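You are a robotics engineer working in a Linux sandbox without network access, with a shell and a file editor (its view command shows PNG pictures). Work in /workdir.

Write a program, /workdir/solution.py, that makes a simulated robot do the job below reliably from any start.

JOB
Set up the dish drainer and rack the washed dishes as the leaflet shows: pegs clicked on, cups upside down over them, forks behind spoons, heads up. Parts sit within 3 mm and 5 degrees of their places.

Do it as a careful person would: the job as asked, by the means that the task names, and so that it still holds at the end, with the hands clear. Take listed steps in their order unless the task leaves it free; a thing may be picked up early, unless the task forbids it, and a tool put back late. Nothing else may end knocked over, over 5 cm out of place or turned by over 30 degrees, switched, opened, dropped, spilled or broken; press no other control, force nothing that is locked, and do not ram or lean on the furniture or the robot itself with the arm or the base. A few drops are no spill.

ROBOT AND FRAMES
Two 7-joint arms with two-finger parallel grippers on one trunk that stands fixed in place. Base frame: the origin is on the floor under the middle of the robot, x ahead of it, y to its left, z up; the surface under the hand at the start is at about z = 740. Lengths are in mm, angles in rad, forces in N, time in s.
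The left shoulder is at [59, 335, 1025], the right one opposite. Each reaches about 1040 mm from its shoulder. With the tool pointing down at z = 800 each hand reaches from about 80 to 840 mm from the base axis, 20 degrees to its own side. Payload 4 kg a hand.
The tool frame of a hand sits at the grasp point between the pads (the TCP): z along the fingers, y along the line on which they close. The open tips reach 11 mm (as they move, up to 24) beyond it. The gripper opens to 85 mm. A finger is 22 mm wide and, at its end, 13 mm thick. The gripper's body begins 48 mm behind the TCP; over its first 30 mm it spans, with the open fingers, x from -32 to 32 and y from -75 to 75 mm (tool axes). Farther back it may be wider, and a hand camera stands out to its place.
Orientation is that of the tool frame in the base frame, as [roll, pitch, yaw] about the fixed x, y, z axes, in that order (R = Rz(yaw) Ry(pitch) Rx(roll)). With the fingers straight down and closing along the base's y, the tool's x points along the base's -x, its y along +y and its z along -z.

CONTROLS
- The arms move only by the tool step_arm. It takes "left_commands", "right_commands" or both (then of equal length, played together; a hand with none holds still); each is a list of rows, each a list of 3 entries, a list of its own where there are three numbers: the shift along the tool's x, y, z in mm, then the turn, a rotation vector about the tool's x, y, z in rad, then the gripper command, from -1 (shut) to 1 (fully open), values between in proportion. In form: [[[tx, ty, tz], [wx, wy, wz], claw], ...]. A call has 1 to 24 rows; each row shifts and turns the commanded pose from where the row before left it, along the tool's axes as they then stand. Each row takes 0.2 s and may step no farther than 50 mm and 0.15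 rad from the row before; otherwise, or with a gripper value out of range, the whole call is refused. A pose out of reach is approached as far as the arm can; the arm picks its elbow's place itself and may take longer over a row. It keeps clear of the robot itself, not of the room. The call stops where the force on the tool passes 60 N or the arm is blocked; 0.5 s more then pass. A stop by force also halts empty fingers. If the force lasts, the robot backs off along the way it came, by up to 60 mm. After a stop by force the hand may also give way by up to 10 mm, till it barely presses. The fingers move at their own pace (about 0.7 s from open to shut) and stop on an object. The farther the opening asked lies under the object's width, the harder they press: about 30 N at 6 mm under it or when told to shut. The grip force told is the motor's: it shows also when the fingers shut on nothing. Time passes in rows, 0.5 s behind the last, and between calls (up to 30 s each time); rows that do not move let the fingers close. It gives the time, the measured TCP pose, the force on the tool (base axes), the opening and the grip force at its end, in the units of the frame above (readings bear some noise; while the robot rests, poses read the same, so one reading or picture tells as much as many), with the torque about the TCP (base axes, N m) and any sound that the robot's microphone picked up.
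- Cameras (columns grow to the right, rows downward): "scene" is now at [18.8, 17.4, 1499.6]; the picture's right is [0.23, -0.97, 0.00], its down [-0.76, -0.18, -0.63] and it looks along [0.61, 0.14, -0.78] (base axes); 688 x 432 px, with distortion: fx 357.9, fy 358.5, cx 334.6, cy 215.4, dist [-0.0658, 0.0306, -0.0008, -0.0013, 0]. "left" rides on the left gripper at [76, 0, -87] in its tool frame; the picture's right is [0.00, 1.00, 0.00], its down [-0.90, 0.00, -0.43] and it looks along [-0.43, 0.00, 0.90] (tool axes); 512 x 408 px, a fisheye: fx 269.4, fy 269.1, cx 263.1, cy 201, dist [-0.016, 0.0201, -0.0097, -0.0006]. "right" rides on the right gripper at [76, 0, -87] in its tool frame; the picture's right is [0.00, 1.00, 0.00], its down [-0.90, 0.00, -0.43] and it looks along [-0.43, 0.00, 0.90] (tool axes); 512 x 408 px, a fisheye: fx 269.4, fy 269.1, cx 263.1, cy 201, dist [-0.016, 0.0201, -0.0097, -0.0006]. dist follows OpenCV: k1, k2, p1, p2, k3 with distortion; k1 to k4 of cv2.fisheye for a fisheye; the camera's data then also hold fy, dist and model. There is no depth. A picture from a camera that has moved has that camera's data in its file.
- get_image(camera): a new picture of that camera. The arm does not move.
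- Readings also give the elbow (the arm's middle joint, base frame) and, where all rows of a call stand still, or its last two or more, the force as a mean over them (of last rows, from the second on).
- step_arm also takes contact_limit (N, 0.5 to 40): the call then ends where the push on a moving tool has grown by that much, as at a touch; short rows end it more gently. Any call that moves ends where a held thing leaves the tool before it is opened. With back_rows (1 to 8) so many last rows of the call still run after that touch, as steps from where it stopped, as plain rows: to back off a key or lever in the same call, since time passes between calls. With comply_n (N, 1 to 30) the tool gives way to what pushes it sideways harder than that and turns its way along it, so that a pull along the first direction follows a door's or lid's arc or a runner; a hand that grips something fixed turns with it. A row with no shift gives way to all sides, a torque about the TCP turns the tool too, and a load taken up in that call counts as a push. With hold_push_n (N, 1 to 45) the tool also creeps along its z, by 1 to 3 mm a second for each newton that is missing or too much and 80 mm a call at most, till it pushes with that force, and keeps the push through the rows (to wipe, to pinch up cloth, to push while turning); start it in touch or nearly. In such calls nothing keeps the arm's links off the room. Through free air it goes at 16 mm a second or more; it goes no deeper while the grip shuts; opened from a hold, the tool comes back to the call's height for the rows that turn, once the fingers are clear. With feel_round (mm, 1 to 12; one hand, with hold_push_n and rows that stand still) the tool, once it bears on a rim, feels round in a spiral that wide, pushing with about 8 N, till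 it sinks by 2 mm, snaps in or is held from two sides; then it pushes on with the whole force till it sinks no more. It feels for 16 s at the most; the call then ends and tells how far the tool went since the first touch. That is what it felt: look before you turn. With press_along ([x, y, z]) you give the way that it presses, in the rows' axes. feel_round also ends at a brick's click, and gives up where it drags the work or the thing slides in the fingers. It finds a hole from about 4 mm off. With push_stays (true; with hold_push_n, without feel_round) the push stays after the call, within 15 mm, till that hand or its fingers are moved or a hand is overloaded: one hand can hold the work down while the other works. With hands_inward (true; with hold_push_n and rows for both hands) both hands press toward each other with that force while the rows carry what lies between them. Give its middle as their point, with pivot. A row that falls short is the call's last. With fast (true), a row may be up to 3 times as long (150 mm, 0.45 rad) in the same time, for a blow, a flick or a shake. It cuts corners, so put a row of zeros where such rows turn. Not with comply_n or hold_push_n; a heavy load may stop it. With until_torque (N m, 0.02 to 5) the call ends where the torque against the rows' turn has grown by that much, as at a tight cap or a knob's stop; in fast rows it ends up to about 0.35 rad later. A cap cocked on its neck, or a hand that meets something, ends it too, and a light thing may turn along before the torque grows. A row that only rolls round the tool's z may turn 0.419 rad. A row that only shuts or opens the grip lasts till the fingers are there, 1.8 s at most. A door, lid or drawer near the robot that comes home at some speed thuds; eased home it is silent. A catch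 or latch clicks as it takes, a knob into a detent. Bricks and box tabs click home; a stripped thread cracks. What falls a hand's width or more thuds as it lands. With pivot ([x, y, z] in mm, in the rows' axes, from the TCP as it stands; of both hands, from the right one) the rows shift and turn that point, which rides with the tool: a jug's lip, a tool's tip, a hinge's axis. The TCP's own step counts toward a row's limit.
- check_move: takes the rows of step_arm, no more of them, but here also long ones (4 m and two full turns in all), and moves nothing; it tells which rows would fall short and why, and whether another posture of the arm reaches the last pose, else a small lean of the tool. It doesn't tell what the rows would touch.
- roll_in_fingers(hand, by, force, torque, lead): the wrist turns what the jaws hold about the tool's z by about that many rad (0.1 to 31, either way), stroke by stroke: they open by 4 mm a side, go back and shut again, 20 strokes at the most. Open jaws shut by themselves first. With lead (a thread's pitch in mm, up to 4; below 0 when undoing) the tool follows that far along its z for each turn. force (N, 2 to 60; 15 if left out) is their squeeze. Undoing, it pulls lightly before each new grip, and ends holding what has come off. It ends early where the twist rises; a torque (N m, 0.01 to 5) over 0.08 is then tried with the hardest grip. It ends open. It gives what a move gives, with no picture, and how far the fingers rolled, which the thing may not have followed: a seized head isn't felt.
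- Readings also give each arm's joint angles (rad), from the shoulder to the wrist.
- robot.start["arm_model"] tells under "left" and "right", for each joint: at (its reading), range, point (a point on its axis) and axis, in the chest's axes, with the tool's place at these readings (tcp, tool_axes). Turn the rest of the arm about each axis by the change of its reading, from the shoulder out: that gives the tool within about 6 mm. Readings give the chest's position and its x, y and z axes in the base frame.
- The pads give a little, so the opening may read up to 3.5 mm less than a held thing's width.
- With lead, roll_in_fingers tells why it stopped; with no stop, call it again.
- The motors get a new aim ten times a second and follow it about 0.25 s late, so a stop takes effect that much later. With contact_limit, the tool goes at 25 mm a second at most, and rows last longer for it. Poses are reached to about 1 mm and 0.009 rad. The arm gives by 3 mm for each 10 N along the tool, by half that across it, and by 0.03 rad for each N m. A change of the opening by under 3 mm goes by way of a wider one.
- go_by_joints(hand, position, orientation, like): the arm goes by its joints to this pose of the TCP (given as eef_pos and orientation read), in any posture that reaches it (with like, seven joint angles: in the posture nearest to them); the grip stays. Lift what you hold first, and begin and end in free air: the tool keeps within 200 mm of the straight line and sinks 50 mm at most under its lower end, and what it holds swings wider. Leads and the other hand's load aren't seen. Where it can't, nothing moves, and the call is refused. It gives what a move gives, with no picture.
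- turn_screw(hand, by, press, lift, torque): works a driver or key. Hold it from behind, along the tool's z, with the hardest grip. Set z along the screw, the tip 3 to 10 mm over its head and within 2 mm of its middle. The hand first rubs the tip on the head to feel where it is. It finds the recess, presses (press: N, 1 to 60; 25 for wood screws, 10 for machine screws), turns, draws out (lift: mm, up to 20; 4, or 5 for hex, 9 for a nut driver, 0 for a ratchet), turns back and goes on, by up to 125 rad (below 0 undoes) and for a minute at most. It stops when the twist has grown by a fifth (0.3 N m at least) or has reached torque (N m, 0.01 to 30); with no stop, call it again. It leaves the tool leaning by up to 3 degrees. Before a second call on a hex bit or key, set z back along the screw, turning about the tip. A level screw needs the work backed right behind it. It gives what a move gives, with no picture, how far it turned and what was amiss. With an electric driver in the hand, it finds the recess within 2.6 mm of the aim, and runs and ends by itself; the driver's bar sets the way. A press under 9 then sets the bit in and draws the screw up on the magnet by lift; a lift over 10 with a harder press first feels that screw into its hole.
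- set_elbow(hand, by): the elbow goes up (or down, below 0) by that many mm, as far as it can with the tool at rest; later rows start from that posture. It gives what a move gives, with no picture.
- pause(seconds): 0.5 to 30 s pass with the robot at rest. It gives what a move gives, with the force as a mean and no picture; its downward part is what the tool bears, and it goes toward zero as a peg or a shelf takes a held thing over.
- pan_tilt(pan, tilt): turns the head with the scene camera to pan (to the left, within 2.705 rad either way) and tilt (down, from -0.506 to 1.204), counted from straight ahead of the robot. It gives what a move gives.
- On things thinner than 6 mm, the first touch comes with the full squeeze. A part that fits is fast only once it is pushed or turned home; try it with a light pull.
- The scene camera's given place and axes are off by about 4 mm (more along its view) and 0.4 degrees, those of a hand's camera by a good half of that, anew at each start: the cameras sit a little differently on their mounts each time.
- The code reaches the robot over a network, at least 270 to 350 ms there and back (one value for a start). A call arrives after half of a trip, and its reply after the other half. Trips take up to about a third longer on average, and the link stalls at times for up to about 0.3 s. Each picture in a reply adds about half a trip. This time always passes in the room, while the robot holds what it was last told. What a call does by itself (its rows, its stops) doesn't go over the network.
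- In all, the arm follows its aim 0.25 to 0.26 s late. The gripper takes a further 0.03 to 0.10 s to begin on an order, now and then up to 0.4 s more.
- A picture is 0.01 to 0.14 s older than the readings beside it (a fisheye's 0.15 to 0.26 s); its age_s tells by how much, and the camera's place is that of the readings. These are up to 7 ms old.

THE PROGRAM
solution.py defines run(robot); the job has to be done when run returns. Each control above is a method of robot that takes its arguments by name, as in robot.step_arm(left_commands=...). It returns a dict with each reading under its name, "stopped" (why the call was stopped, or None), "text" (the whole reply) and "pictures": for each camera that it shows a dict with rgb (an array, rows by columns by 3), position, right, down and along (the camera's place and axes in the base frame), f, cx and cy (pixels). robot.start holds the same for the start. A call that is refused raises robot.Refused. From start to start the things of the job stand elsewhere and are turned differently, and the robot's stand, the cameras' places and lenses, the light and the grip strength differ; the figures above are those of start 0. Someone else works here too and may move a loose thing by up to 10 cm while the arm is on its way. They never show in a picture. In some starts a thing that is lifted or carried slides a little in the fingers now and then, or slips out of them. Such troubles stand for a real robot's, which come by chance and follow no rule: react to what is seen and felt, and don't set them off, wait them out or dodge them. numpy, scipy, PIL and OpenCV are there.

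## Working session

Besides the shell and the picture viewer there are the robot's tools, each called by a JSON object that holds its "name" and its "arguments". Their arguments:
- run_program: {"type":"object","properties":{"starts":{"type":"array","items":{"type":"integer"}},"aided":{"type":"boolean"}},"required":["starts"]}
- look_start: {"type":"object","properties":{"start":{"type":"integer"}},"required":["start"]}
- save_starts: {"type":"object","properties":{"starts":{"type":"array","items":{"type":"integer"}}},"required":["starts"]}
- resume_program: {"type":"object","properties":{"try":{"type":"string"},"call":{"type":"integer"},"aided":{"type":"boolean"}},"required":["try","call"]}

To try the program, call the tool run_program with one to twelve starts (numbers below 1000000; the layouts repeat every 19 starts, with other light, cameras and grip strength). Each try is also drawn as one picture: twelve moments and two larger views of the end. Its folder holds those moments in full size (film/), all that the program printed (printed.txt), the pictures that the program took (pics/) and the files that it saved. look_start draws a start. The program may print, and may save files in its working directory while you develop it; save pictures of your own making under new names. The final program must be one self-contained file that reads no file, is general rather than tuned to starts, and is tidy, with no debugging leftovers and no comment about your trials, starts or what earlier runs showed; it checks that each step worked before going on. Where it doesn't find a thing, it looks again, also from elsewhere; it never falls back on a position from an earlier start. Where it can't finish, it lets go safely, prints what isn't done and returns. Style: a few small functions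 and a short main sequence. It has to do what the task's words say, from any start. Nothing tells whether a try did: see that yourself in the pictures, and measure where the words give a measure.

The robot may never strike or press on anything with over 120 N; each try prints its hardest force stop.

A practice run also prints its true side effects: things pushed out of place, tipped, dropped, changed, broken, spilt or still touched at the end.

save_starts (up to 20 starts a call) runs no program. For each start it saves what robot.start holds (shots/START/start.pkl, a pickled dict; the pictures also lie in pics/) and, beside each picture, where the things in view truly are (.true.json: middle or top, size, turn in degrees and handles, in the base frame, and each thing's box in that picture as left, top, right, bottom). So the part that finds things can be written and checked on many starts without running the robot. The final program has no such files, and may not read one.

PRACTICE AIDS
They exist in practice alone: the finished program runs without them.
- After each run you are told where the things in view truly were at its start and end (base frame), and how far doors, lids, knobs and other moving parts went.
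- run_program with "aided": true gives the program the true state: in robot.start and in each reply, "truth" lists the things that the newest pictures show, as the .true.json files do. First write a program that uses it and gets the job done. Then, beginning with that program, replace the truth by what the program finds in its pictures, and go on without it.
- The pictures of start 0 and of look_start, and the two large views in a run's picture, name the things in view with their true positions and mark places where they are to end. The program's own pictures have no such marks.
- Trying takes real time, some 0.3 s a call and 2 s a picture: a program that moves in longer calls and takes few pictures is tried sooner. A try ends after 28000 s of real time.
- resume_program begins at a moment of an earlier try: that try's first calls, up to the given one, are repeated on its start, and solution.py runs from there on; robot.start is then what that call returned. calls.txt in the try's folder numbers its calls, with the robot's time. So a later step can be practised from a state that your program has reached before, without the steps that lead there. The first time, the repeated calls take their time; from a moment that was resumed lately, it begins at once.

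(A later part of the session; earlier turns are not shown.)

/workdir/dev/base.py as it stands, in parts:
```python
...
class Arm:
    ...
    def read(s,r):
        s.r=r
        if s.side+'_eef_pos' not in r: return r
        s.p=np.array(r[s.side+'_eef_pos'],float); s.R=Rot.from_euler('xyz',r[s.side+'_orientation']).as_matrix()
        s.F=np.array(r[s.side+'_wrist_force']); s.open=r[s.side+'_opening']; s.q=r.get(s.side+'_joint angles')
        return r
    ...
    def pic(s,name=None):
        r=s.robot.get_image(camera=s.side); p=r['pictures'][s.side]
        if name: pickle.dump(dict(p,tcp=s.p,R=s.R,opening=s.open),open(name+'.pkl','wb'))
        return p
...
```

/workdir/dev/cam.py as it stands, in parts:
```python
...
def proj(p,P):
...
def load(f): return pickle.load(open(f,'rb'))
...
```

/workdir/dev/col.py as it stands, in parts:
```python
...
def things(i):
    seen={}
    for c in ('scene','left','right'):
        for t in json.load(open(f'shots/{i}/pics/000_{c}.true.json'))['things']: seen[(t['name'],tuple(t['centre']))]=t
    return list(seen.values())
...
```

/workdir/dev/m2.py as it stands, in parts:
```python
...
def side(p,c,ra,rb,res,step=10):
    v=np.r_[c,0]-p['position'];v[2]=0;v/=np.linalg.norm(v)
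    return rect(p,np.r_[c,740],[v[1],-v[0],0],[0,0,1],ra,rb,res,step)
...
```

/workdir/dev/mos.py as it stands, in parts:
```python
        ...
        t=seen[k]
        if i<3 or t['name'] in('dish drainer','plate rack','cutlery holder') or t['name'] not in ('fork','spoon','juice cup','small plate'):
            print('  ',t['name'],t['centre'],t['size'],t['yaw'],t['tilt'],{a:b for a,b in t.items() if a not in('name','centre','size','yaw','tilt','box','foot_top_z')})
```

View /workdir/out/a.png

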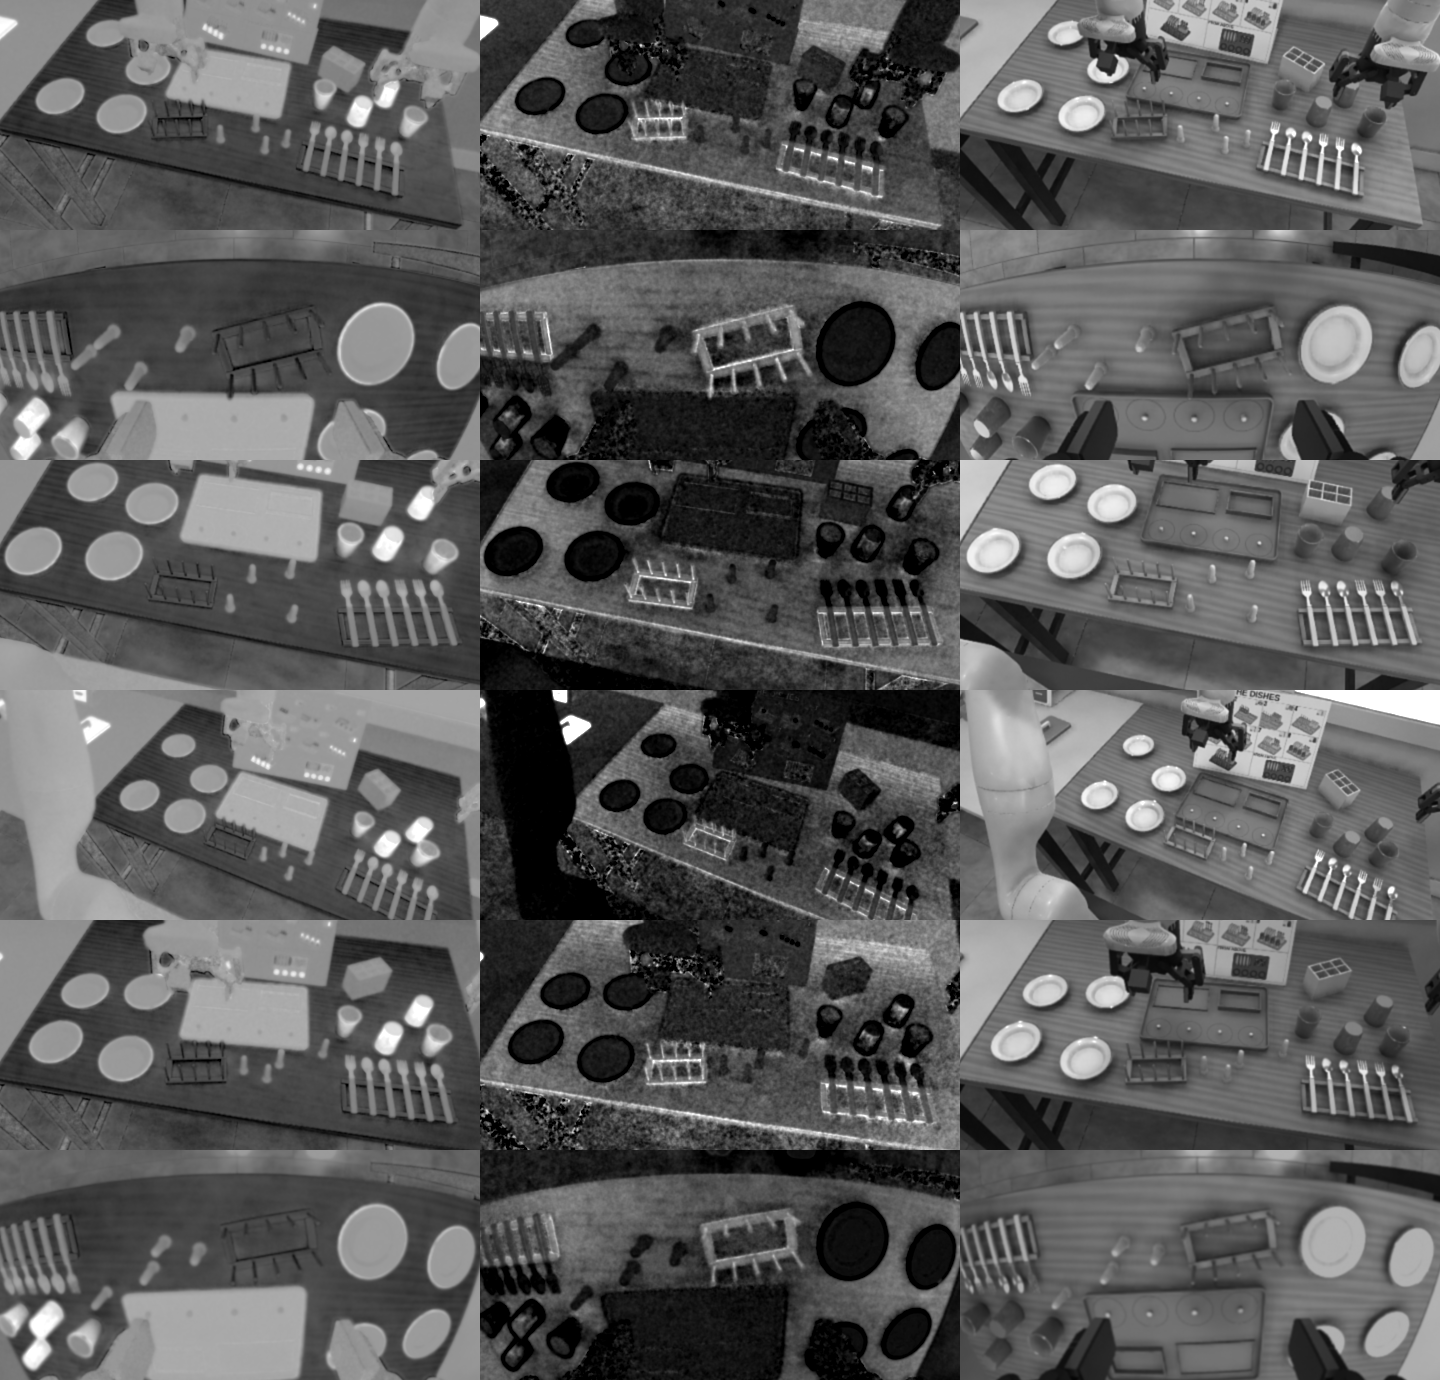

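```bash
cd /workdir; mkdir -p src; cat > src/a_geometry.py <<'E'
"""Sets up the dish drainer and racks the dishes in the order of the leaflet.

Every thing is a small geometric model. The head camera finds the models on the table, the
hand cameras fit them exactly (on the table, in the fingers and in their places), and a planner
picks grasps that are in reach and clear of the other things. Lengths are in mm, angles in degrees
(joints in rad), poses are 4 x 4 matrices in the base frame.
"""
import functools
import itertools
from dataclasses import dataclass, field

import cv2
import numpy as np
from scipy.optimize import least_squares
from scipy.spatial import ConvexHull
from scipy.spatial.transform import Rotation

TABLE = 740.0
inv = np.linalg.inv
norm = np.linalg.norm


class Trouble(Exception):
    """A step did not go as planned."""


# ---------------------------------------------------------------- poses

def shift(x=0.0, y=0.0, z=0.0):
    pose = np.eye(4)
    pose[:3, 3] = x, y, z
    return pose


def twist(vector):
    """The pose of a shift (first three entries) and a rotation vector in degrees (last three)."""
    pose = shift(*vector[:3])
    pose[:3, :3] = cv2.Rodrigues(np.radians(np.array(vector[3:], float)))[0]
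    return pose


def untwist(pose):
    return np.r_[pose[:3, 3], Rotation.from_matrix(pose[:3, :3]).as_rotvec(degrees=True)]


def turn(x=0.0, y=0.0, z=0.0):
    return twist([0, 0, 0, x, y, z])


def moved(pose, points):
    return np.asarray(points, float) @ pose[:3, :3].T + pose[:3, 3]


def gap(first, second):
    """Distance and angle between two poses."""
    vector = untwist(inv(first) @ second)
    return norm(vector[:3]), norm(vector[3:])


def between(first, second, share):
    return first @ twist(share * untwist(inv(first) @ second))


def heading(pose):
    return np.degrees(np.arctan2(-pose[0, 1], pose[1, 1]))


def ramp(values, low, high):
    return np.clip((values - low) / (high - low), 0, 1)


# ---------------------------------------------------------------- shapes

def box(xs, ys, zs):
    return np.array(list(itertools.product(xs, ys, zs)), float)


def ring(radius, z, x=0.0, y=0.0, count=24):
    angles = np.linspace(0, 2 * np.pi, count, endpoint=False)
    return np.c_[x + radius * np.cos(angles), y + radius * np.sin(angles), np.full(count, z)]


def cone(r0, z0, r1, z1, x=0.0, y=0.0):
    count = 8 if max(r0, r1) < 6 else 20
    return np.r_[ring(r0, z0, x, y, count), ring(r1, z1, x, y, count)]


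def loop(points):
    return list(zip(points, np.roll(points, -1, axis=0)))


def rectangle(xs, ys, z):
    return loop([(xs[0], ys[0], z), (xs[1], ys[0], z), (xs[1], ys[1], z), (xs[0], ys[1], z)])


def box_edges(xs, ys, zs):
    uprights = [((x, y, zs[0]), (x, y, zs[1])) for x in xs for y in ys]
    return rectangle(xs, ys, zs[0]) + rectangle(xs, ys, zs[1]) + uprights


class Shape:
    """Convex solids, with the straight edges and the round flanks that a camera sees of them."""

    def __init__(self, solids, lines=(), flanks=()):
        self.solids = [np.asarray(solid, float) for solid in solids]
        self.hulls = [ConvexHull(solid) for solid in self.solids]
        self.planes = [np.unique(hull.equations.round(5), axis=0) for hull in self.hulls]
        self.lines = np.array(lines, float).reshape(-1, 2, 3)
        self.flanks = flanks
        corners = np.concatenate(self.solids)
        self.low, self.high = corners.min(0), corners.max(0)
        self.middle = (self.low + self.high) / 2
        self.radius = norm(corners - self.middle, axis=1).max()

    @functools.cached_property
    def skin(self):
        """Points all over the surface."""
        points = []
        for hull in self.hulls:
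            spacing = np.clip(hull.area ** 0.5 / 12, 5, 18)
            for a, b, c in hull.points[hull.simplices]:
                steps = int(max(norm(b - a), norm(c - a), norm(c - b)) / spacing) + 1
                i, j = np.triu_indices(steps + 1)
                points.append(a + np.outer(i, b - a) / steps + np.outer(steps - j, c - a) / steps)
        points = np.concatenate(points)
        return points[np.unique((points / 4).round(), axis=0, return_index=True)[1]]

    def distance(self, points, limit=60.0):
        """The least distance of the points from the solids (negative inside), at most limit."""
        points = points[((points > self.low - limit) & (points < self.high + limit)).all(1)]
        if len(points) == 0:
            return limit
        return min(limit, *((points @ p[:, :3].T + p[:, 3]).max(1).min() for p in self.planes))

    def hides(self, points, eye, margin):
        """Which of the points lie behind a solid, grown by margin, as seen from the eye."""
        hidden = np.zeros(len(points), bool)
        for planes in self.planes:
            height = points @ planes[:, :3].T + planes[:, 3] - margin
            rate = (eye - points) @ planes[:, :3].T + 1e-9
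            enter = np.where(rate < 0, -height / rate, 0).max(1).clip(0)
            leave = np.where(rate > 0, -height / rate, 1).min(1).clip(None, 1)
            hidden |= enter < leave
        return hidden

    def edges(self, eye, spacing):
        """Points on the edges that show from the eye, and the edges' directions there."""
        lines = list(self.lines)
        for r0, z0, r1, z1, x, y in self.flanks:
            slope = (r1 - r0) / (z1 - z0)
            cosine = (r0 + slope * (eye[2] - z0)) / max(np.hypot(eye[0] - x, eye[1] - y), 1e-6)
            for side in (-1, 1) if abs(cosine) < 1 else ():
                angle = np.arctan2(eye[1] - y, eye[0] - x) + side * np.arccos(cosine)
                out = np.array([np.cos(angle), np.sin(angle), 0])
                lines.append([(x, y, z0) + r0 * out, (x, y, z1) + r1 * out])
        lines = np.array(lines)
        spans = lines[:, 1] - lines[:, 0]
        lengths = norm(spans, axis=1)
        marks = np.arange(spacing / 2, lengths.sum(), spacing)
        index = np.searchsorted(lengths.cumsum(), marks)
        directions = spans[index] / lengths[index, None]
        points = lines[index, 1] - directions * (lengths.cumsum()[index] - marks)[:, None]
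        shown = ~self.hides(points, eye, -0.4)
        return points[shown], directions[shown]


E
cat > src/b_models.py <<'E'
# ---------------------------------------------------------------- the things
# The drainer's frame has its origin on the table under its middle, x to the back and y to the left.

FLOOR = 8.0
STUDS = [(-65.4, y) for y in (120, 40, -40, -120)]
STUD_TOP = 17.0
RACK_PLACE = shift(48.6, 74.2, FLOOR)
HOLDER_PLACE = shift(48.6, -86.2, FLOOR)
DOWELS = [(x, y) for x in (-32, 32) for y in (-64, -32, 0, 32, 64)]
CELLS = [(x, y) for x in (13.75, -13.75) for y in (34.3, 0, -34.3)]


def walls(xs, ys, top, thick=3):
    return ([box((x - thick * (x == xs[1]), x + thick * (x == xs[0])), ys, (0, top)) for x in xs]
            + [box(xs, (y - thick * (y == ys[1]), y + thick * (y == ys[0])), (0, top)) for y in ys])


def drainer_shape():
    rim = [((x, -153, 19), (x, 153, 19)) for x in (-110, 110)]
    rim += [((-98, y, 19), (98, y, 19)) for y in (-165, 165)]
    studs = [line for x, y in STUDS for line in loop(ring(4, STUD_TOP, x, y))]
    solids = [box((-110, 110), (-165, 165), (0, FLOOR))] + walls((-110, 110), (-165, 165), 19)
    solids += walls((15.3, 82), (-144, -28.4), 24) + walls((7.4, 89.9), (-2, 150.2), 13)
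    solids += [cone(4, FLOOR, 4, STUD_TOP, x, y) for x, y in STUDS]
    return Shape(solids, rim + studs + rectangle((15.3, 82), (-144, -28.4), 24))


def leaflet_shape():
    outline = loop([(0, -210, 4), (0, 210, 4), (153, 210, 264), (153, -210, 264)])
    return Shape([np.r_[box((0, 170), (-210, 210), (0,)), box((153, 170), (-210, 210), (264,))]], outline)


def rack_shape():
    bars = [((x - 6, x + 6), (-72, 72), (0, 12)) for x in (-32, 32)]
    bars += [((-26, 26), (y - 6, y + 6), (0, 12)) for y in (-66, 66)]
    dowels = [(2.5, 12, 2.5, 76, x, y) for x, y in DOWELS]
    lines = rectangle((-38, 38), (-72, 72), 12) + rectangle((-26, 26), (-60, 60), 12)
    return Shape([box(*bar) for bar in bars] + [cone(*dowel) for dowel in dowels], lines, dowels)


def holder_shape():
    outside = (-29, 29), (-53, 53), (0, 78)
    mouths = [line for x, y in CELLS for line in rectangle((x - 12.3, x + 12.3), (y - 15.7, y + 15.7), 78)]
    return Shape([box(*outside)], box_edges(*outside) + mouths)


def round_shape(profile, rims):
    """A turned shape from its profile of (radius, height); rims are the circles that show as edges."""
    flanks = [(*low, *high, 0, 0) for low, high in zip(profile, profile[1:])]
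    lines = [line for rim in rims for line in loop(ring(*rim, count=60))]
    return Shape([cone(*flank) for flank in flanks], lines, flanks)


def cutlery_shape(head, outline):
    """The handle's end is the origin; z runs up to the head and y across the width."""
    handle = (-4, 4), (-5.7, 5.7), (0, 93)
    neck = [((0, y, 95), (0, y, 113)) for y in (-3, 3)]
    slab = np.r_[[(x, y, z) for x in (-1.5, 1.5) for _, y, z in head]]
    solids = [box(*handle), box((-1.5, 1.5), (-3, 3), (93, 114)), slab]
    return Shape(solids, box_edges(*handle) + neck + outline)


def fork_shape():
    sides = [[(0, s * 3, 113.5), (0, s * 10.5, 120.5), (0, s * 10.5, 128), (0, s * 9.3, 155)] for s in (-1, 1)]
    outline = [line for side in sides for line in zip(side, side[1:])]
    outline += [((0, y + s * 1.4, 129), (0, y + s * 0.7, 155)) for y in (-2.9, 2.9) for s in (-1, 1)]
    return cutlery_shape(sides[0] + sides[1], outline)


def spoon_shape():
    bowl = [(0, 13 * y, 134.5 + 20.5 * z) for y, z, _ in ring(1, 0)]
    return cutlery_shape(bowl, loop(bowl))


def rest_shape():
    bars = [((x - 4.5, x + 4.5), (-122, 122), (0, 14)) for x in (-34, 34)]
    bars += [((-30, 30), (y - 4.5, y + 4.5), (0, 10)) for y in (-117, 117)]
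    return Shape([box(*bar) for bar in bars], rectangle((-38.5, 38.5), (-122, 122), 14))


@dataclass(eq=False)
class Kind:
    """A sort of thing. Its stances are the ways it may rest on the table, each with the angle after
    which it looks the same again (0 for a round thing that stands on its axis)."""
    name: str
    count: int
    colour: str
    shape: Shape
    stances: list
    mishaps: list = field(default_factory=list)


UPRIGHT = np.eye(4)
FLAT = shift(-77.5, 0, 4) @ turn(y=90)
ON_REST = shift(z=14) @ FLAT
DRAINER = Kind('drainer', 1, 'grey', drainer_shape(), [(UPRIGHT, 180)])
LEAFLET = Kind('leaflet', 1, 'pale', leaflet_shape(), [(UPRIGHT, 360)])
PLATE = Kind('plate', 4, 'white', round_shape([(40, 0), (49, 14), (65, 23)], [(65, 23)]), [(UPRIGHT, 0)])
CUP = Kind('cup', 4, 'blue', round_shape([(22, 0), (28.6, 72)], [(21.5, 0), (28.8, 71.5)]),
           [(UPRIGHT, 0), (shift(z=72) @ turn(x=180), 0)], [(shift(-36, 0, 22) @ turn(y=84.8), 360)])
HOLDER = Kind('cutlery holder', 1, 'pale', holder_shape(), [(UPRIGHT, 180)])
FORK = Kind('fork', 3, 'pale', fork_shape(), [(ON_REST, 360)], [(FLAT, 360)])
SPOON = Kind('spoon', 3, 'pale', spoon_shape(), [(ON_REST, 360)], [(FLAT, 360)])
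PEG = Kind('peg', 4, 'pale', round_shape([(11, 0), (11, 7), (8, 12), (6.3, 52), (4.5, 55)], [(11, 0), (4.5, 55)]),
           [(UPRIGHT, 0)], [(shift(-27, 0, 11.5) @ turn(y=96), 360)])
REST = Kind('cutlery rest', 1, 'beech', rest_shape(), [(UPRIGHT, 180)])
RACK = Kind('plate rack', 1, 'beech', rack_shape(), [(UPRIGHT, 180)])


@dataclass(eq=False)
class Thing:
    kind: Kind
    pose: np.ndarray
    placed: bool = False

    @property
    def middle(self):
        return moved(self.pose, self.kind.shape.middle)


def finger_tip(opening):
    """How far the finger tips reach beyond the TCP."""
    return np.sqrt(57.15 ** 2 - (opening / 2 - 5.5) ** 2) - 33.0


@functools.lru_cache(maxsize=None)
def hand_shape(opening):
    """The gripper with its camera and wrist in the tool frame, for an opening in whole mm."""
    tip, half = finger_tip(opening), opening / 2
    knuckle = np.interp(opening, [0, 40, 85], [55, 60, 61]), np.interp(opening, [0, 40, 85], [-63, -73, -87])
    solids = [np.r_[box((-20, 20), (-13, 13), (-48,)), box((-32, 32), (-41, 41), (-78, -95))],
              cone(38, -150, 38, -95), cone(42, -310, 42, -150), box((-57, -35), (-18, 18), (-120, -81)),
              box((35, 98), (-18, 18), (-117, -89)), box((30, 83), (-48, 48), (-173, -147))]
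    for side in (-1, 1):
        def plate(width, *corners):
            return [(x, side * y, z) for x in (-width, width) for y, z in corners]
        solids += [plate(11, (half, tip), (half + 7, tip), (half + 12, tip - 6), (half + 12, tip - 38),
                         (half, tip - 38)),
                   plate(17, (half + 2, tip - 38), (half + 14, tip - 38), (half + 29, tip - 46), (half + 31, tip - 54),
                         (knuckle[0] + 7, knuckle[1]), (knuckle[0], knuckle[1] - 7), (8, -80))]
    return Shape(solids)


E
cat > dev/col2.py <<'E'
from col import *
import collections
S=collections.defaultdict(list)
for i in range(19):
    d=load(f'shots/{i}/start.pkl'); th=things(i)
    for cam in ('scene','left','right'):
        p=d['pictures'][cam]; im=cv2.GaussianBlur(p['rgb'].astype('f4'),(0,0),.7)+4
        a=np.log(im[...,0]/im[...,2]); b=np.log(im[...,1]/np.sqrt(im[...,0]*im[...,2])); l=im.mean(2)
        X,Y=np.meshgrid(np.arange(400,900,10.),np.arange(-400,500,10.)); uv=proj(p,np.stack([X,Y,X*0+740],-1)).reshape(-1,2).astype(int); uv=uv[(uv[:,0]>0)&(uv[:,1]>0)&(uv[:,0]<im.shape[1])&(uv[:,1]<im.shape[0])]
        w=((a>.4)&(l>40))[uv[:,1],uv[:,0]]; ref=np.array([np.median(x[uv[w,1],uv[w,0]]) for x in (a,b,l)])
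        c='scene' if cam=='scene' else 'hand'
        S[c,'wood'].append(ref)
        def add(n,P):
            u,v=np.round(proj(p,P)).astype(int)
            if 0<u<im.shape[1] and 0<v<(im.shape[0] if c=='scene' else 260) and l[v,u]>.4*ref[2]: S[c,n].append([ref[0]-a[v,u],b[v,u]-ref[1],l[v,u]/ref[2]])
        for t in th:
            C=np.array(t['centre']); n=t['name']; y=np.radians(t['yaw'])
            if n=='dish drainer':
                for k in (-80,0,80): add(n,C+[-20,k,-4])
            elif n=='juice cup':
                for z in (-25,0,36): add(n+str(t['tilt'])+'_'+str(z),C+[-24*(z<30),0,z])
            elif n in('fork','spoon'): add('handle',C-35*np.array([np.sin(y),-np.cos(y),-.1])); add(n+'head',C+48*np.array([np.sin(y),-np.cos(y),0]))
            elif n=='plate rack':
                for k in(-50,-16,16,50): add(n,C+32*np.array([np.sin(y),-np.cos(y),0])+k*np.array([np.cos(y),np.sin(y),0])+[0,0,-27])
            elif n=='cutlery holder': add(n,C+[-30,0,-20]);add(n+'top',C+[0,0,39])
            else: add(n,C)
for k in sorted(S): print(k,len(S[k]),*[np.percentile(np.array(S[k])[:,j],[5,50,95]) for j in range(3)])
E
python3 dev/col2.py
```

```text
('hand', 'cutlery holder') 15 [0.39 0.47 0.54] [-0.05 -0.04 -0.03] [0.89 1.18 1.44]
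('hand', 'cutlery holdertop') 5 [0.57 0.58 0.6 ] [-0.05 -0.04 -0.03] [1.18 1.45 1.74]
('hand', 'dish drainer') 98 [0.65 0.68 0.72] [-0.05 -0.04 -0.03] [0.95 1.11 1.23]
('hand', 'forkhead') 110 [0.5  0.58 0.64] [-0.07 -0.06 -0.04] [0.94 1.36 1.9 ]
('hand', 'handle') 182 [0.34 0.44 0.52] [-0.04 -0.02 -0.01] [1.2  1.74 2.05]
('hand', 'juice cup0_-25') 71 [-0.03  0.13  0.42] [-0.11 -0.04 -0.01] [0.44 0.61 0.78]
('hand', 'juice cup0_0') 67 [0.19 0.46 0.86] [-0.11 -0.09 -0.06] [0.55 0.71 0.91]
('hand', 'juice cup0_36') 53 [0.43 0.51 0.59] [-0.04 -0.03 -0.01] [0.46 0.67 0.76]
('hand', 'juice cup180_-25') 61 [0.8  1.05 1.18] [-0.11 -0.07 -0.04] [0.55 0.66 0.85]
('hand', 'juice cup180_0') 57 [0.79 1.15 1.31] [-0.09 -0.05 -0.01] [0.59 0.75 0.85]
('hand', 'juice cup180_36') 42 [1.01 1.21 1.38] [-0.06 -0.02  0.  ] [0.92 1.1  1.36]
('hand', 'plate rack') 87 [-0.09  0.05  0.09] [0.01 0.02 0.05] [0.96 1.25 1.38]
('hand', 'small plate') 60 [0.55 0.58 0.61] [-0.06 -0.05 -0.04] [1.68 1.9  2.19]
('hand', 'spoonhead') 76 [0.51 0.57 0.62] [-0.06 -0.05 -0.04] [1.08 1.49 2.11]
('hand', 'wood') 38 [0.53 0.59 0.67] [0.04 0.05 0.08] [102.3  120.27 144.84]
('scene', 'cutlery holder') 19 [0.4  0.46 0.54] [-0.04 -0.03 -0.02] [0.99 1.12 1.4 ]
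('scene', 'cutlery holdertop') 19 [0.53 0.56 0.59] [-0.04 -0.03 -0.02] [0.76 1.01 1.39]
('scene', 'dish drainer') 57 [0.67 0.69 0.71] [-0.04 -0.03 -0.03] [0.92 1.07 1.19]
('scene', 'forkhead') 57 [0.55 0.61 0.68] [-0.06 -0.05 -0.03] [1.33 1.88 2.39]
('scene', 'handle') 95 [0.33 0.42 0.45] [-0.02 -0.01 -0.  ] [1.33 1.78 2.01]
('scene', 'juice cup0_-25') 33 [0.08 0.49 0.68] [-0.11 -0.09 -0.02] [0.43 0.5  0.61]
('scene', 'juice cup0_0') 38 [0.61 0.85 1.  ] [-0.1  -0.08 -0.05] [0.52 0.61 0.69]
('scene', 'juice cup0_36') 38 [0.48 0.51 0.57] [-0.03 -0.02 -0.01] [0.47 0.67 0.81]
('scene', 'juice cup180_-25') 37 [0.96 1.14 1.22] [-0.08 -0.04 -0.02] [0.52 0.63 0.7 ]
('scene', 'juice cup180_0') 38 [1.14 1.24 1.41] [-0.04 -0.02  0.02] [0.6  0.72 0.8 ]
('scene', 'juice cup180_36') 36 [0.85 1.02 1.07] [-0.06 -0.05 -0.03] [0.85 1.36 1.43]
('scene', 'plate rack') 76 [-0.05  0.04  0.08] [0.01 0.02 0.04] [0.88 1.16 1.35]
('scene', 'small plate') 75 [0.54 0.57 0.59] [-0.05 -0.04 -0.03] [1.92 2.12 2.28]
('scene', 'spoonhead') 38 [0.58 0.63 0.7 ] [-0.06 -0.05 -0.04] [1.15 1.55 2.23]
('scene', 'wood') 19 [0.53 0.57 0.66] [0.03 0.05 0.07] [ 76.83  90.35 102.95]
```

```bash
cd /workdir; cat > src/c_vision.py <<'E'
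# ---------------------------------------------------------------- seeing

PLANAR = np.array([1, 1, 0, 0, 0, 1])
WORK_AREA = np.mgrid[150:1101:20, -700:801:20, 740:741].reshape(3, -1).T.astype(float)


def sample(image, pixels):
    pixels = np.asarray(pixels, np.float32)
    return cv2.remap(image, pixels[..., 0], pixels[..., 1], cv2.INTER_LINEAR, borderMode=cv2.BORDER_REPLICATE)


class Picture:
    """A camera's picture with its pose; hand is the (shape, pose) of the gripper that blocks its view."""

    def __init__(self, data, pose=None, hand=None):
        self.data, self.hand = data, hand
        self.pose = shift(*data['position']) if pose is None else pose
        if pose is None:
            self.pose[:3, :3] = np.transpose([data['right'], data['down'], data['along']])
        self.size = np.array(data['rgb'].shape[1::-1])
        rgb = cv2.GaussianBlur(data['rgb'].astype(np.float32), (0, 0), 0.7) + 4
        red, green, blue = rgb.transpose(2, 0, 1)
        light = rgb.mean(2)
        warm, yellow = np.log(red / blue), np.log(green / np.sqrt(red * blue))
        wood = self.wood_colour(np.dstack([warm, yellow, light]))
        self.cool, self.yellow, self.light = wood[0] - warm, yellow - wood[1], light / wood[2]
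        self.level = cv2.GaussianBlur(light, (0, 0), 3) + 20
        self.channels = np.dstack([light, light * self.cool, light * self.yellow.clip(-0.01)])

    def wood_colour(self, colours):
        pixels = self.project(WORK_AREA[(np.abs(WORK_AREA[:, :2] - (620, 50)) < (300, 480)).all(1)])
        seen = sample(colours, pixels[self.inside(pixels)][None])[0] if self.inside(pixels).any() else colours[0]
        wood = seen[(seen[:, 0] > 0.4) & (seen[:, 2] > 40)]
        return np.median(wood, axis=0) if len(wood) > 15 else np.array([0.58, 0.05, 110])

    @property
    def eye(self):
        return self.pose[:3, 3]

    def project(self, points, pose=None):
        x, y, z = np.moveaxis(moved(inv(self.pose if pose is None else pose), points), -1, 0)
        k = self.data['dist']
        if self.data['model'] == 'fisheye':
            radius = np.hypot(x, y) + 1e-9
            angle = np.arctan2(radius, z)
            scale = angle * np.polyval([k[3], k[2], k[1], k[0], 1], np.minimum(angle * angle, 1.7)) / radius
            u, v = x * scale, y * scale
        else:
            x, y = x / np.maximum(z, 1), y / np.maximum(z, 1)
            square = np.minimum(x * x + y * y, 2.5)
            scale = np.polyval([k[4], k[1], k[0], 1], square)
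            u = x * scale + 2 * k[2] * x * y + k[3] * (square + 2 * x * x)
            v = y * scale + 2 * k[3] * x * y + k[2] * (square + 2 * y * y)
        return np.stack([u * self.data['f'] + self.data['cx'], v * self.data['fy'] + self.data['cy']], -1)

    def point_at(self, pixel, near):
        """The point at the height of near that shows at the pixel."""
        point = np.array(near, float)
        for _ in range(3):
            at, *steps = self.project(point + [[0, 0, 0], [1, 0, 0], [0, 1, 0]])
            point[:2] += np.linalg.lstsq((steps - at).T, pixel - at, rcond=None)[0]
        return point

    def inside(self, pixels, border=4):
        within = ((pixels > border) & (pixels < self.size - 1 - border)).all(-1)
        if self.data['model'] == 'fisheye':
            within &= norm(pixels - (self.data['cx'], self.data['cy']), axis=-1) < 0.98 * self.data['f']
        return within

    def pixel_size(self, point):
        return norm(point - self.eye) / self.data['f']

    def colour_map(self, colour):
        """How well each pixel, from 0 to 1, has the colour of a kind of thing."""
        if colour == 'beech':
            return ramp(self.yellow, 0.006, 0.022)
        foreign = ramp(self.cool, 0.12, 0.3)
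        grey = ramp(self.cool, 0.6, 0.65) * ramp(-self.light, -1.6, -1.35)
        return {'foreign': foreign,
                'grey': grey * ramp(-self.cool, -0.9, -0.8) * ramp(self.light, 0.3, 0.5),
                'pale': foreign * (1 - grey) * ramp(self.light, 0.4, 0.6) * ramp(-self.cool, -0.9, -0.75),
                'white': foreign * ramp(self.light, 1.0, 1.4),
                'blue': foreign * np.maximum(ramp(self.cool, 0.7, 0.85), 0.7 * ramp(-self.light, -1.0, -0.8))
                * ramp(self.light, 0.25, 0.4)}[colour]

    @functools.lru_cache(maxsize=4)
    def contrast(self, colour):
        """The channels in which the edges of a thing of that colour stand out."""
        return self.channels * np.float32([1, 0.7, 9] if colour == 'beech' else [0.7, 1, 0])

    @functools.lru_cache(maxsize=4)
    def gradients(self, colour):
        smooth = cv2.GaussianBlur(self.contrast(colour), (0, 0), 1.2)
        dy, dx = (part / self.level[..., None] for part in np.gradient(smooth, axis=(0, 1)))
        return np.dstack([(dx * dx).sum(2), 2 * (dx * dy).sum(2), (dy * dy).sum(2)])

    def silhouette(self, shape, pose):
        mask = np.zeros(self.size[::-1], np.uint8)
        for solid in shape.solids:
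            pixels = (self.project(moved(pose, solid)).clip(-2000, 2000) * 16).astype(np.int32)
            cv2.fillConvexPoly(mask, cv2.convexHull(pixels), 1, shift=4)
        return mask

    def outline(self, shape, pose, others=(), spacing=2.5):
        """The model's edge points in view, their normals in the picture, and the share that is in view."""
        size = self.pixel_size(moved(pose, shape.middle))
        points, directions = shape.edges(moved(inv(pose), self.eye), spacing * size)
        points, directions = moved(pose, points), directions @ pose[:3, :3].T
        pixels = self.project(points)
        shown = self.inside(pixels)
        for other, where in [(thing.kind.shape, thing.pose) for thing in others]:
            towards, to_other = moved(pose, shape.middle) - self.eye, moved(where, other.middle) - self.eye
            nearest = towards * np.clip(to_other @ towards / (towards @ towards), 0, 1)
            if norm(to_other - nearest) < other.radius + shape.radius:
                shown &= ~other.hides(moved(inv(where), points), moved(inv(where), self.eye), -0.4)
        if self.hand:
            shown &= ~self.hand[0].hides(moved(inv(self.hand[1]), points), moved(inv(self.hand[1]), self.eye), 1.5)
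        tangents = self.project(points + directions) - pixels
        shown &= norm(tangents, axis=1) * size > 0.2
        normals = tangents[:, ::-1] * (1, -1) / (norm(tangents, axis=1, keepdims=True) + 1e-9)
        return points[shown], normals[shown], shown.mean() if len(shown) else 0.0

    def nearest_edges(self, pixels, normals, colour, reach):
        """How far along its normal each pixel lies from an edge, and how distinct that edge is."""
        steps = np.arange(-reach - 1, reach + 1.1, 0.5)
        profile = sample(self.contrast(colour), pixels[:, None] + steps[:, None] * normals[:, None])
        slope = norm(profile[:, 2:] - profile[:, :-2], axis=2) / sample(self.level, pixels[:, None])
        left, centre, right = slope[:, :-2], slope[:, 1:-1], slope[:, 2:]
        merit = np.sqrt(centre) * ((centre >= left) & (centre >= right)) * np.exp(-(steps[2:-2] / reach) ** 2)
        best = np.arange(len(pixels)), merit.argmax(1)
        fine = 0.25 * (left - right)[best] / np.minimum((left + right - 2 * centre)[best], -1e-6)
        return steps[2:-2][best[1]] + fine.clip(-0.5, 0.5), ramp(centre[best], 0.025, 0.07) * (merit[best] > 0)


@dataclass
class Fit:
    pose: np.ndarray
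    match: float
    in_view: float


def nudged(pose, frame, vector):
    return frame @ twist(vector) @ inv(frame) @ pose


def search(picture, kind, start, frame, spans, others):
    """The pose on a grid around start (spans along and about the frame's axes) that lies best on edges."""
    points, normals, _ = picture.outline(kind.shape, start, others, 4)
    if len(points) < 8:
        return start
    keep = np.linspace(0, len(points) - 1, min(len(points), 140)).astype(int)
    local, (nx, ny) = moved(inv(frame), points[keep]), normals[keep].T
    step = 2.2 * picture.pixel_size(points.mean(0))
    steps = np.r_[[step] * 3, [np.degrees(step / norm(local, axis=1).mean())] * 3]
    axes = [np.linspace(-span, span, 2 * int(min(span / size + 0.6, 14)) + 1) if span > size / 2 else [0.0]
            for span, size in zip(spans, steps)]
    offsets = np.array(list(itertools.product(*axes[:3])))
    best = -1, None
    for angles in itertools.product(*axes[3:]):
        pixels = picture.project(moved(frame, moved(turn(*angles), local) + offsets[:, None]))
        tensor = sample(picture.gradients(kind.colour), pixels)
        slope = np.sqrt((tensor * np.c_[nx * nx, nx * ny, ny * ny]).sum(2).clip(0))
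        distance = norm(np.c_[offsets, np.tile(angles, (len(offsets), 1))] / np.maximum(spans, 1e-6), axis=1)
        scores = (slope / (slope + 0.06)).mean(1) - 0.015 * distance ** 2
        if scores.max() > best[0]:
            best = scores.max(), np.r_[offsets[scores.argmax()], angles]
    return nudged(start, frame, best[1])


def refine(picture, kind, pose, frame, slack, others):
    """Pulls the model onto the nearest edges; slack tells how freely it moves in each of the frame's axes."""
    total, match, in_view = np.zeros(6), 0.0, 0.0
    for reach in (4, 3, 2, 2, 1.5, 1.5):
        points, normals, in_view = picture.outline(kind.shape, pose, others)
        if len(points) < 8:
            return Fit(pose, 0.0, 0.0)
        pixels = picture.project(points)
        offsets, strength = picture.nearest_edges(pixels, normals, kind.colour, reach)
        match = (strength * ramp(-np.abs(offsets), -1.5, -0.8)).mean()
        rates = np.transpose([((picture.project(moved(nudged(np.eye(4), frame, 0.1 * axis), points)) - pixels)
                               * normals).sum(1) * 10 for axis in np.eye(6)])
        step = np.zeros(6)
        for _ in range(4):
            weighted = rates.T * strength / (1 + ((offsets - rates @ step) / (0.3 * reach)) ** 2)
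            stiffness = 1 / np.maximum(slack, 1e-4) ** 2
            step = np.linalg.solve(weighted @ rates + np.diag(stiffness), weighted @ offsets - stiffness * total)
        total += step
        pose = nudged(pose, frame, step)
    return Fit(pose, match, in_view)


def is_round(kind, pose):
    return kind in (PLATE, CUP, PEG) and abs(pose[2, 2]) > 0.95


def fit_standing(picture, kind, start, others, reach=12, angle=5):
    """Fits a thing that rests on a level surface."""
    frame = shift(*moved(start, kind.shape.middle))
    spans = PLANAR * np.repeat([reach, 0 if is_round(kind, start) else angle], 3)
    return refine(picture, kind, search(picture, kind, start, frame, spans, others), frame, spans, others)


def blobs(picture, kind, stances, wanted, unwanted, area):
    """Poses in the area at which the kind's silhouette covers wanted pixels, with few unwanted ones round it."""
    found = []
    for stance, period in stances:
        middle = moved(stance, kind.shape.middle)
        for x, y in area[(area[:, :2] % 120 < 20).all(1), :2]:
            centre = np.array([x, y, TABLE]) + middle
            half = int(85 / picture.pixel_size(centre))
            u, v = picture.project(centre).round().astype(int)
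            window = np.s_[max(v - half, 0):max(v + half, 0), max(u - half, 0):max(u + half, 0)]
            if wanted[window].sum() * picture.pixel_size(centre) ** 2 < 250:
                continue
            for yaw in np.arange(0, period or 1, np.clip(900 // kind.shape.radius, 6, 20)):
                pose = shift(x, y, TABLE) @ shift(*middle) @ turn(z=yaw) @ shift(*-middle) @ stance
                mask = picture.silhouette(kind.shape, pose)
                scores = cover_scores(mask, wanted, unwanted, half)
                peaks = (scores > 0.3) & (scores == cv2.dilate(scores, np.ones((5, 5))))
                for row, column in zip(*np.nonzero(peaks)):
                    there = picture.point_at(picture.project(centre) + (column - half, row - half), centre)
                    found.append((scores[row, column], shift(*(there - centre)) @ pose))
    return [pose for _, pose in sorted(found, key=lambda item: -item[0])]


def cover_scores(mask, wanted, unwanted, half=0):
    """How well the mask covers a blob, for all shifts by up to half pixels."""
    around = cv2.dilate(mask, np.ones((7, 7), np.uint8))
    u, v, width, height = cv2.boundingRect(around)
    if mask.sum() < 12:
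        return np.zeros((2 * half + 1, 2 * half + 1), np.float32)
    scores = 0
    for image, kernel, sign in ((wanted, mask, 1), (unwanted, around - mask, -1)):
        kernel = kernel[v:v + height, u:u + width].astype(np.float32)
        patch = cv2.getRectSubPix(image, (width + 2 * half, height + 2 * half), (u + (width - 1) / 2, v + (height - 1) / 2))
        scores = scores + sign * cv2.matchTemplate(patch, kernel / max(kernel.sum(), 1), cv2.TM_CCORR)
    return scores


def overlap(first, second):
    relative = inv(first.pose) @ second.pose
    return first.kind.shape.distance(moved(relative, second.kind.shape.skin)) < -3.5


def find_things(picture, kinds, things, mishaps=False, area=WORK_AREA):
    """Adds to things those of the kinds that are missing from it and show in the picture."""
    for group in kinds:
        colour = group[0].colour
        wanted = picture.colour_map(colour)
        unwanted = picture.colour_map(colour if colour == 'beech' else 'foreign')

        def explain(thing):
            unexplained = 1 - cv2.dilate(picture.silhouette(thing.kind.shape, thing.pose), np.ones((3, 3)))
            unwanted[:] *= unexplained
            if thing.kind is not DRAINER and (colour == 'beech') == (thing.kind.colour == 'beech'):
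                wanted[:] *= unexplained

        def missing():
            return [kind for kind in group if sum(thing.kind is kind for thing in things) < kind.count]

        if not missing():
            continue
        for thing in things:
            explain(thing)
        lead = missing()[0]
        tried = []
        for pose in blobs(picture, lead, lead.stances + lead.mishaps * mishaps, wanted, unwanted, area):
            if not missing() or len(tried) > 12 * len(group):
                break
            if any(gap(pose, old)[0] < 12 and gap(pose, old)[1] < 20 for old in tried):
                continue
            if cover_scores(picture.silhouette(lead.shape, pose), wanted, unwanted).item() < 0.3:
                continue
            tried.append(pose)
            fits = [(fit_standing(picture, kind, pose, things, 8, 6), kind) for kind in missing()]
            fit, kind = max(fits, key=lambda item: item[0].match)
            thing = Thing(kind, fit.pose)
            if fit.match > 0.5 and fit.in_view > 0.4 and not any(overlap(old, thing) for old in things):
                things.append(thing)
                explain(thing)


SEARCH_ORDER = [[DRAINER], [LEAFLET], [PLATE], [CUP], [HOLDER], [FORK, SPOON], [PEG], [REST], [RACK]]


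E
cat > dev/lib.py <<'E'
import glob,pickle,json,time,sys
_src=''.join(open(f).read() for f in sorted(glob.glob('/workdir/src/[a-y]_*.py')))
open('/workdir/dev/_main.py','w').write(_src)
from _main import *
np.set_printoptions(suppress=True,linewidth=170,precision=2)
def load(f): return pickle.load(open(f,'rb'))
def save(f,im): cv2.imwrite(f,np.ascontiguousarray(im[...,::-1]))
def grid(ims,n):
    ims=list(ims)
    while len(ims)%n: ims.append(ims[0]*0)
    return np.vstack([np.hstack(ims[i:i+n]) for i in range(0,len(ims),n)])
def overlay(pic,things,s=2,others=None,spacing=2.5):
    im=cv2.resize(pic.data['rgb'],None,fx=s,fy=s,interpolation=cv2.INTER_CUBIC)
    for t in things:
        P,_,_=pic.outline(t.kind.shape,t.pose,[o for o in (things if others is None else others) if o is not t],spacing)
        col={'fork':(255,0,0),'spoon':(0,0,255),'peg':(255,0,255)}.get(t.kind.name,(0,255,0))
        for u,v in (pic.project(P)+.5)*s-.5: cv2.circle(im,(int(round(u)),int(round(v))),0 if s<3 else 1,col,-1)
    return im
def truth(i):
    seen={}
    for c in ('scene','left','right'):
        for t in json.load(open(f'/workdir/shots/{i}/pics/000_{c}.true.json'))['things']: seen[(t['name'],tuple(t['centre']))]=t
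    return list(seen.values())
E
cat > dev/t1.py <<'E'
from lib import *
ims=[]
for i in map(int,sys.argv[1:]):
    p=Picture(load(f'shots/{i}/start.pkl')['pictures']['scene']); th=[]; t=time.time()
    ts=[]
    for g in SEARCH_ORDER:
        find_things(p,[g],th); ts.append(round(time.time()-t,1))
    print(i,ts)
    tr=truth(i); out=[]
    for x in th:
        f=refine(p,x.kind,x.pose,x.pose,np.zeros(6),[o for o in th if o is not x])
        n=min(tr,key=lambda t:norm(x.middle-t['centre']))
        out.append(f"{x.kind.name[-5:]}:{f.match:.2f}/{norm(x.middle-n['centre']):.0f}")
    print('  ',*out)
    ims.append(overlay(p,th,2,spacing=1)[40:640,140:1300])
save('out/a.png',grid(ims[:3],1))
E
python3 dev/t1.py 1 3 14
```

```text
1 [12.8, 53.3, 53.8, 54.4, 59.1, 68.8, 69.5, 81.8, 91.3]
   ainer:0.95/2 aflet:0.80/282 plate:0.75/8 plate:0.63/6 plate:0.61/6 plate:0.68/1 cup:0.95/3 cup:0.93/4 cup:0.62/132 cup:0.84/3 older:0.95/2 fork:0.74/5 fork:0.73/4 fork:0.83/3 spoon:0.68/37 spoon:0.75/3 spoon:0.73/4 peg:1.00/149 peg:0.93/112 peg:0.87/158 peg:1.00/127  rest:0.74/39  rack:0.95/4
3 [10.1, 47.8, 48.2, 48.7, 51.9, 58.8, 59.4, 66.2, 72.0]
   ainer:0.94/4 plate:0.89/6 plate:0.83/6 plate:0.98/6 plate:0.89/6 cup:0.99/3 cup:0.99/3 cup:0.52/139 cup:0.91/7 older:0.94/9 spoon:0.99/4 fork:0.95/3 spoon:0.88/3 spoon:0.96/1 fork:0.75/41 fork:0.90/1 peg:1.00/126 peg:0.90/162 peg:0.96/112 peg:0.89/184  rest:0.55/107  rack:0.91/5
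14 [9.3, 55.0, 55.4, 55.9, 59.3, 65.4, 65.8, 74.1, 82.9]
   ainer:0.83/2 plate:0.62/11 plate:0.63/11 plate:0.56/7 plate:0.73/10 cup:1.00/1 cup:0.99/2 cup:0.81/2 cup:0.85/2 older:0.89/2 fork:0.91/2 spoon:0.79/2 fork:0.75/3 fork:0.79/1 spoon:0.70/39 spoon:0.79/1 peg:1.00/175 peg:1.00/95 peg:0.98/172 peg:0.97/117  rest:0.57/122  rack:0.97/4
```

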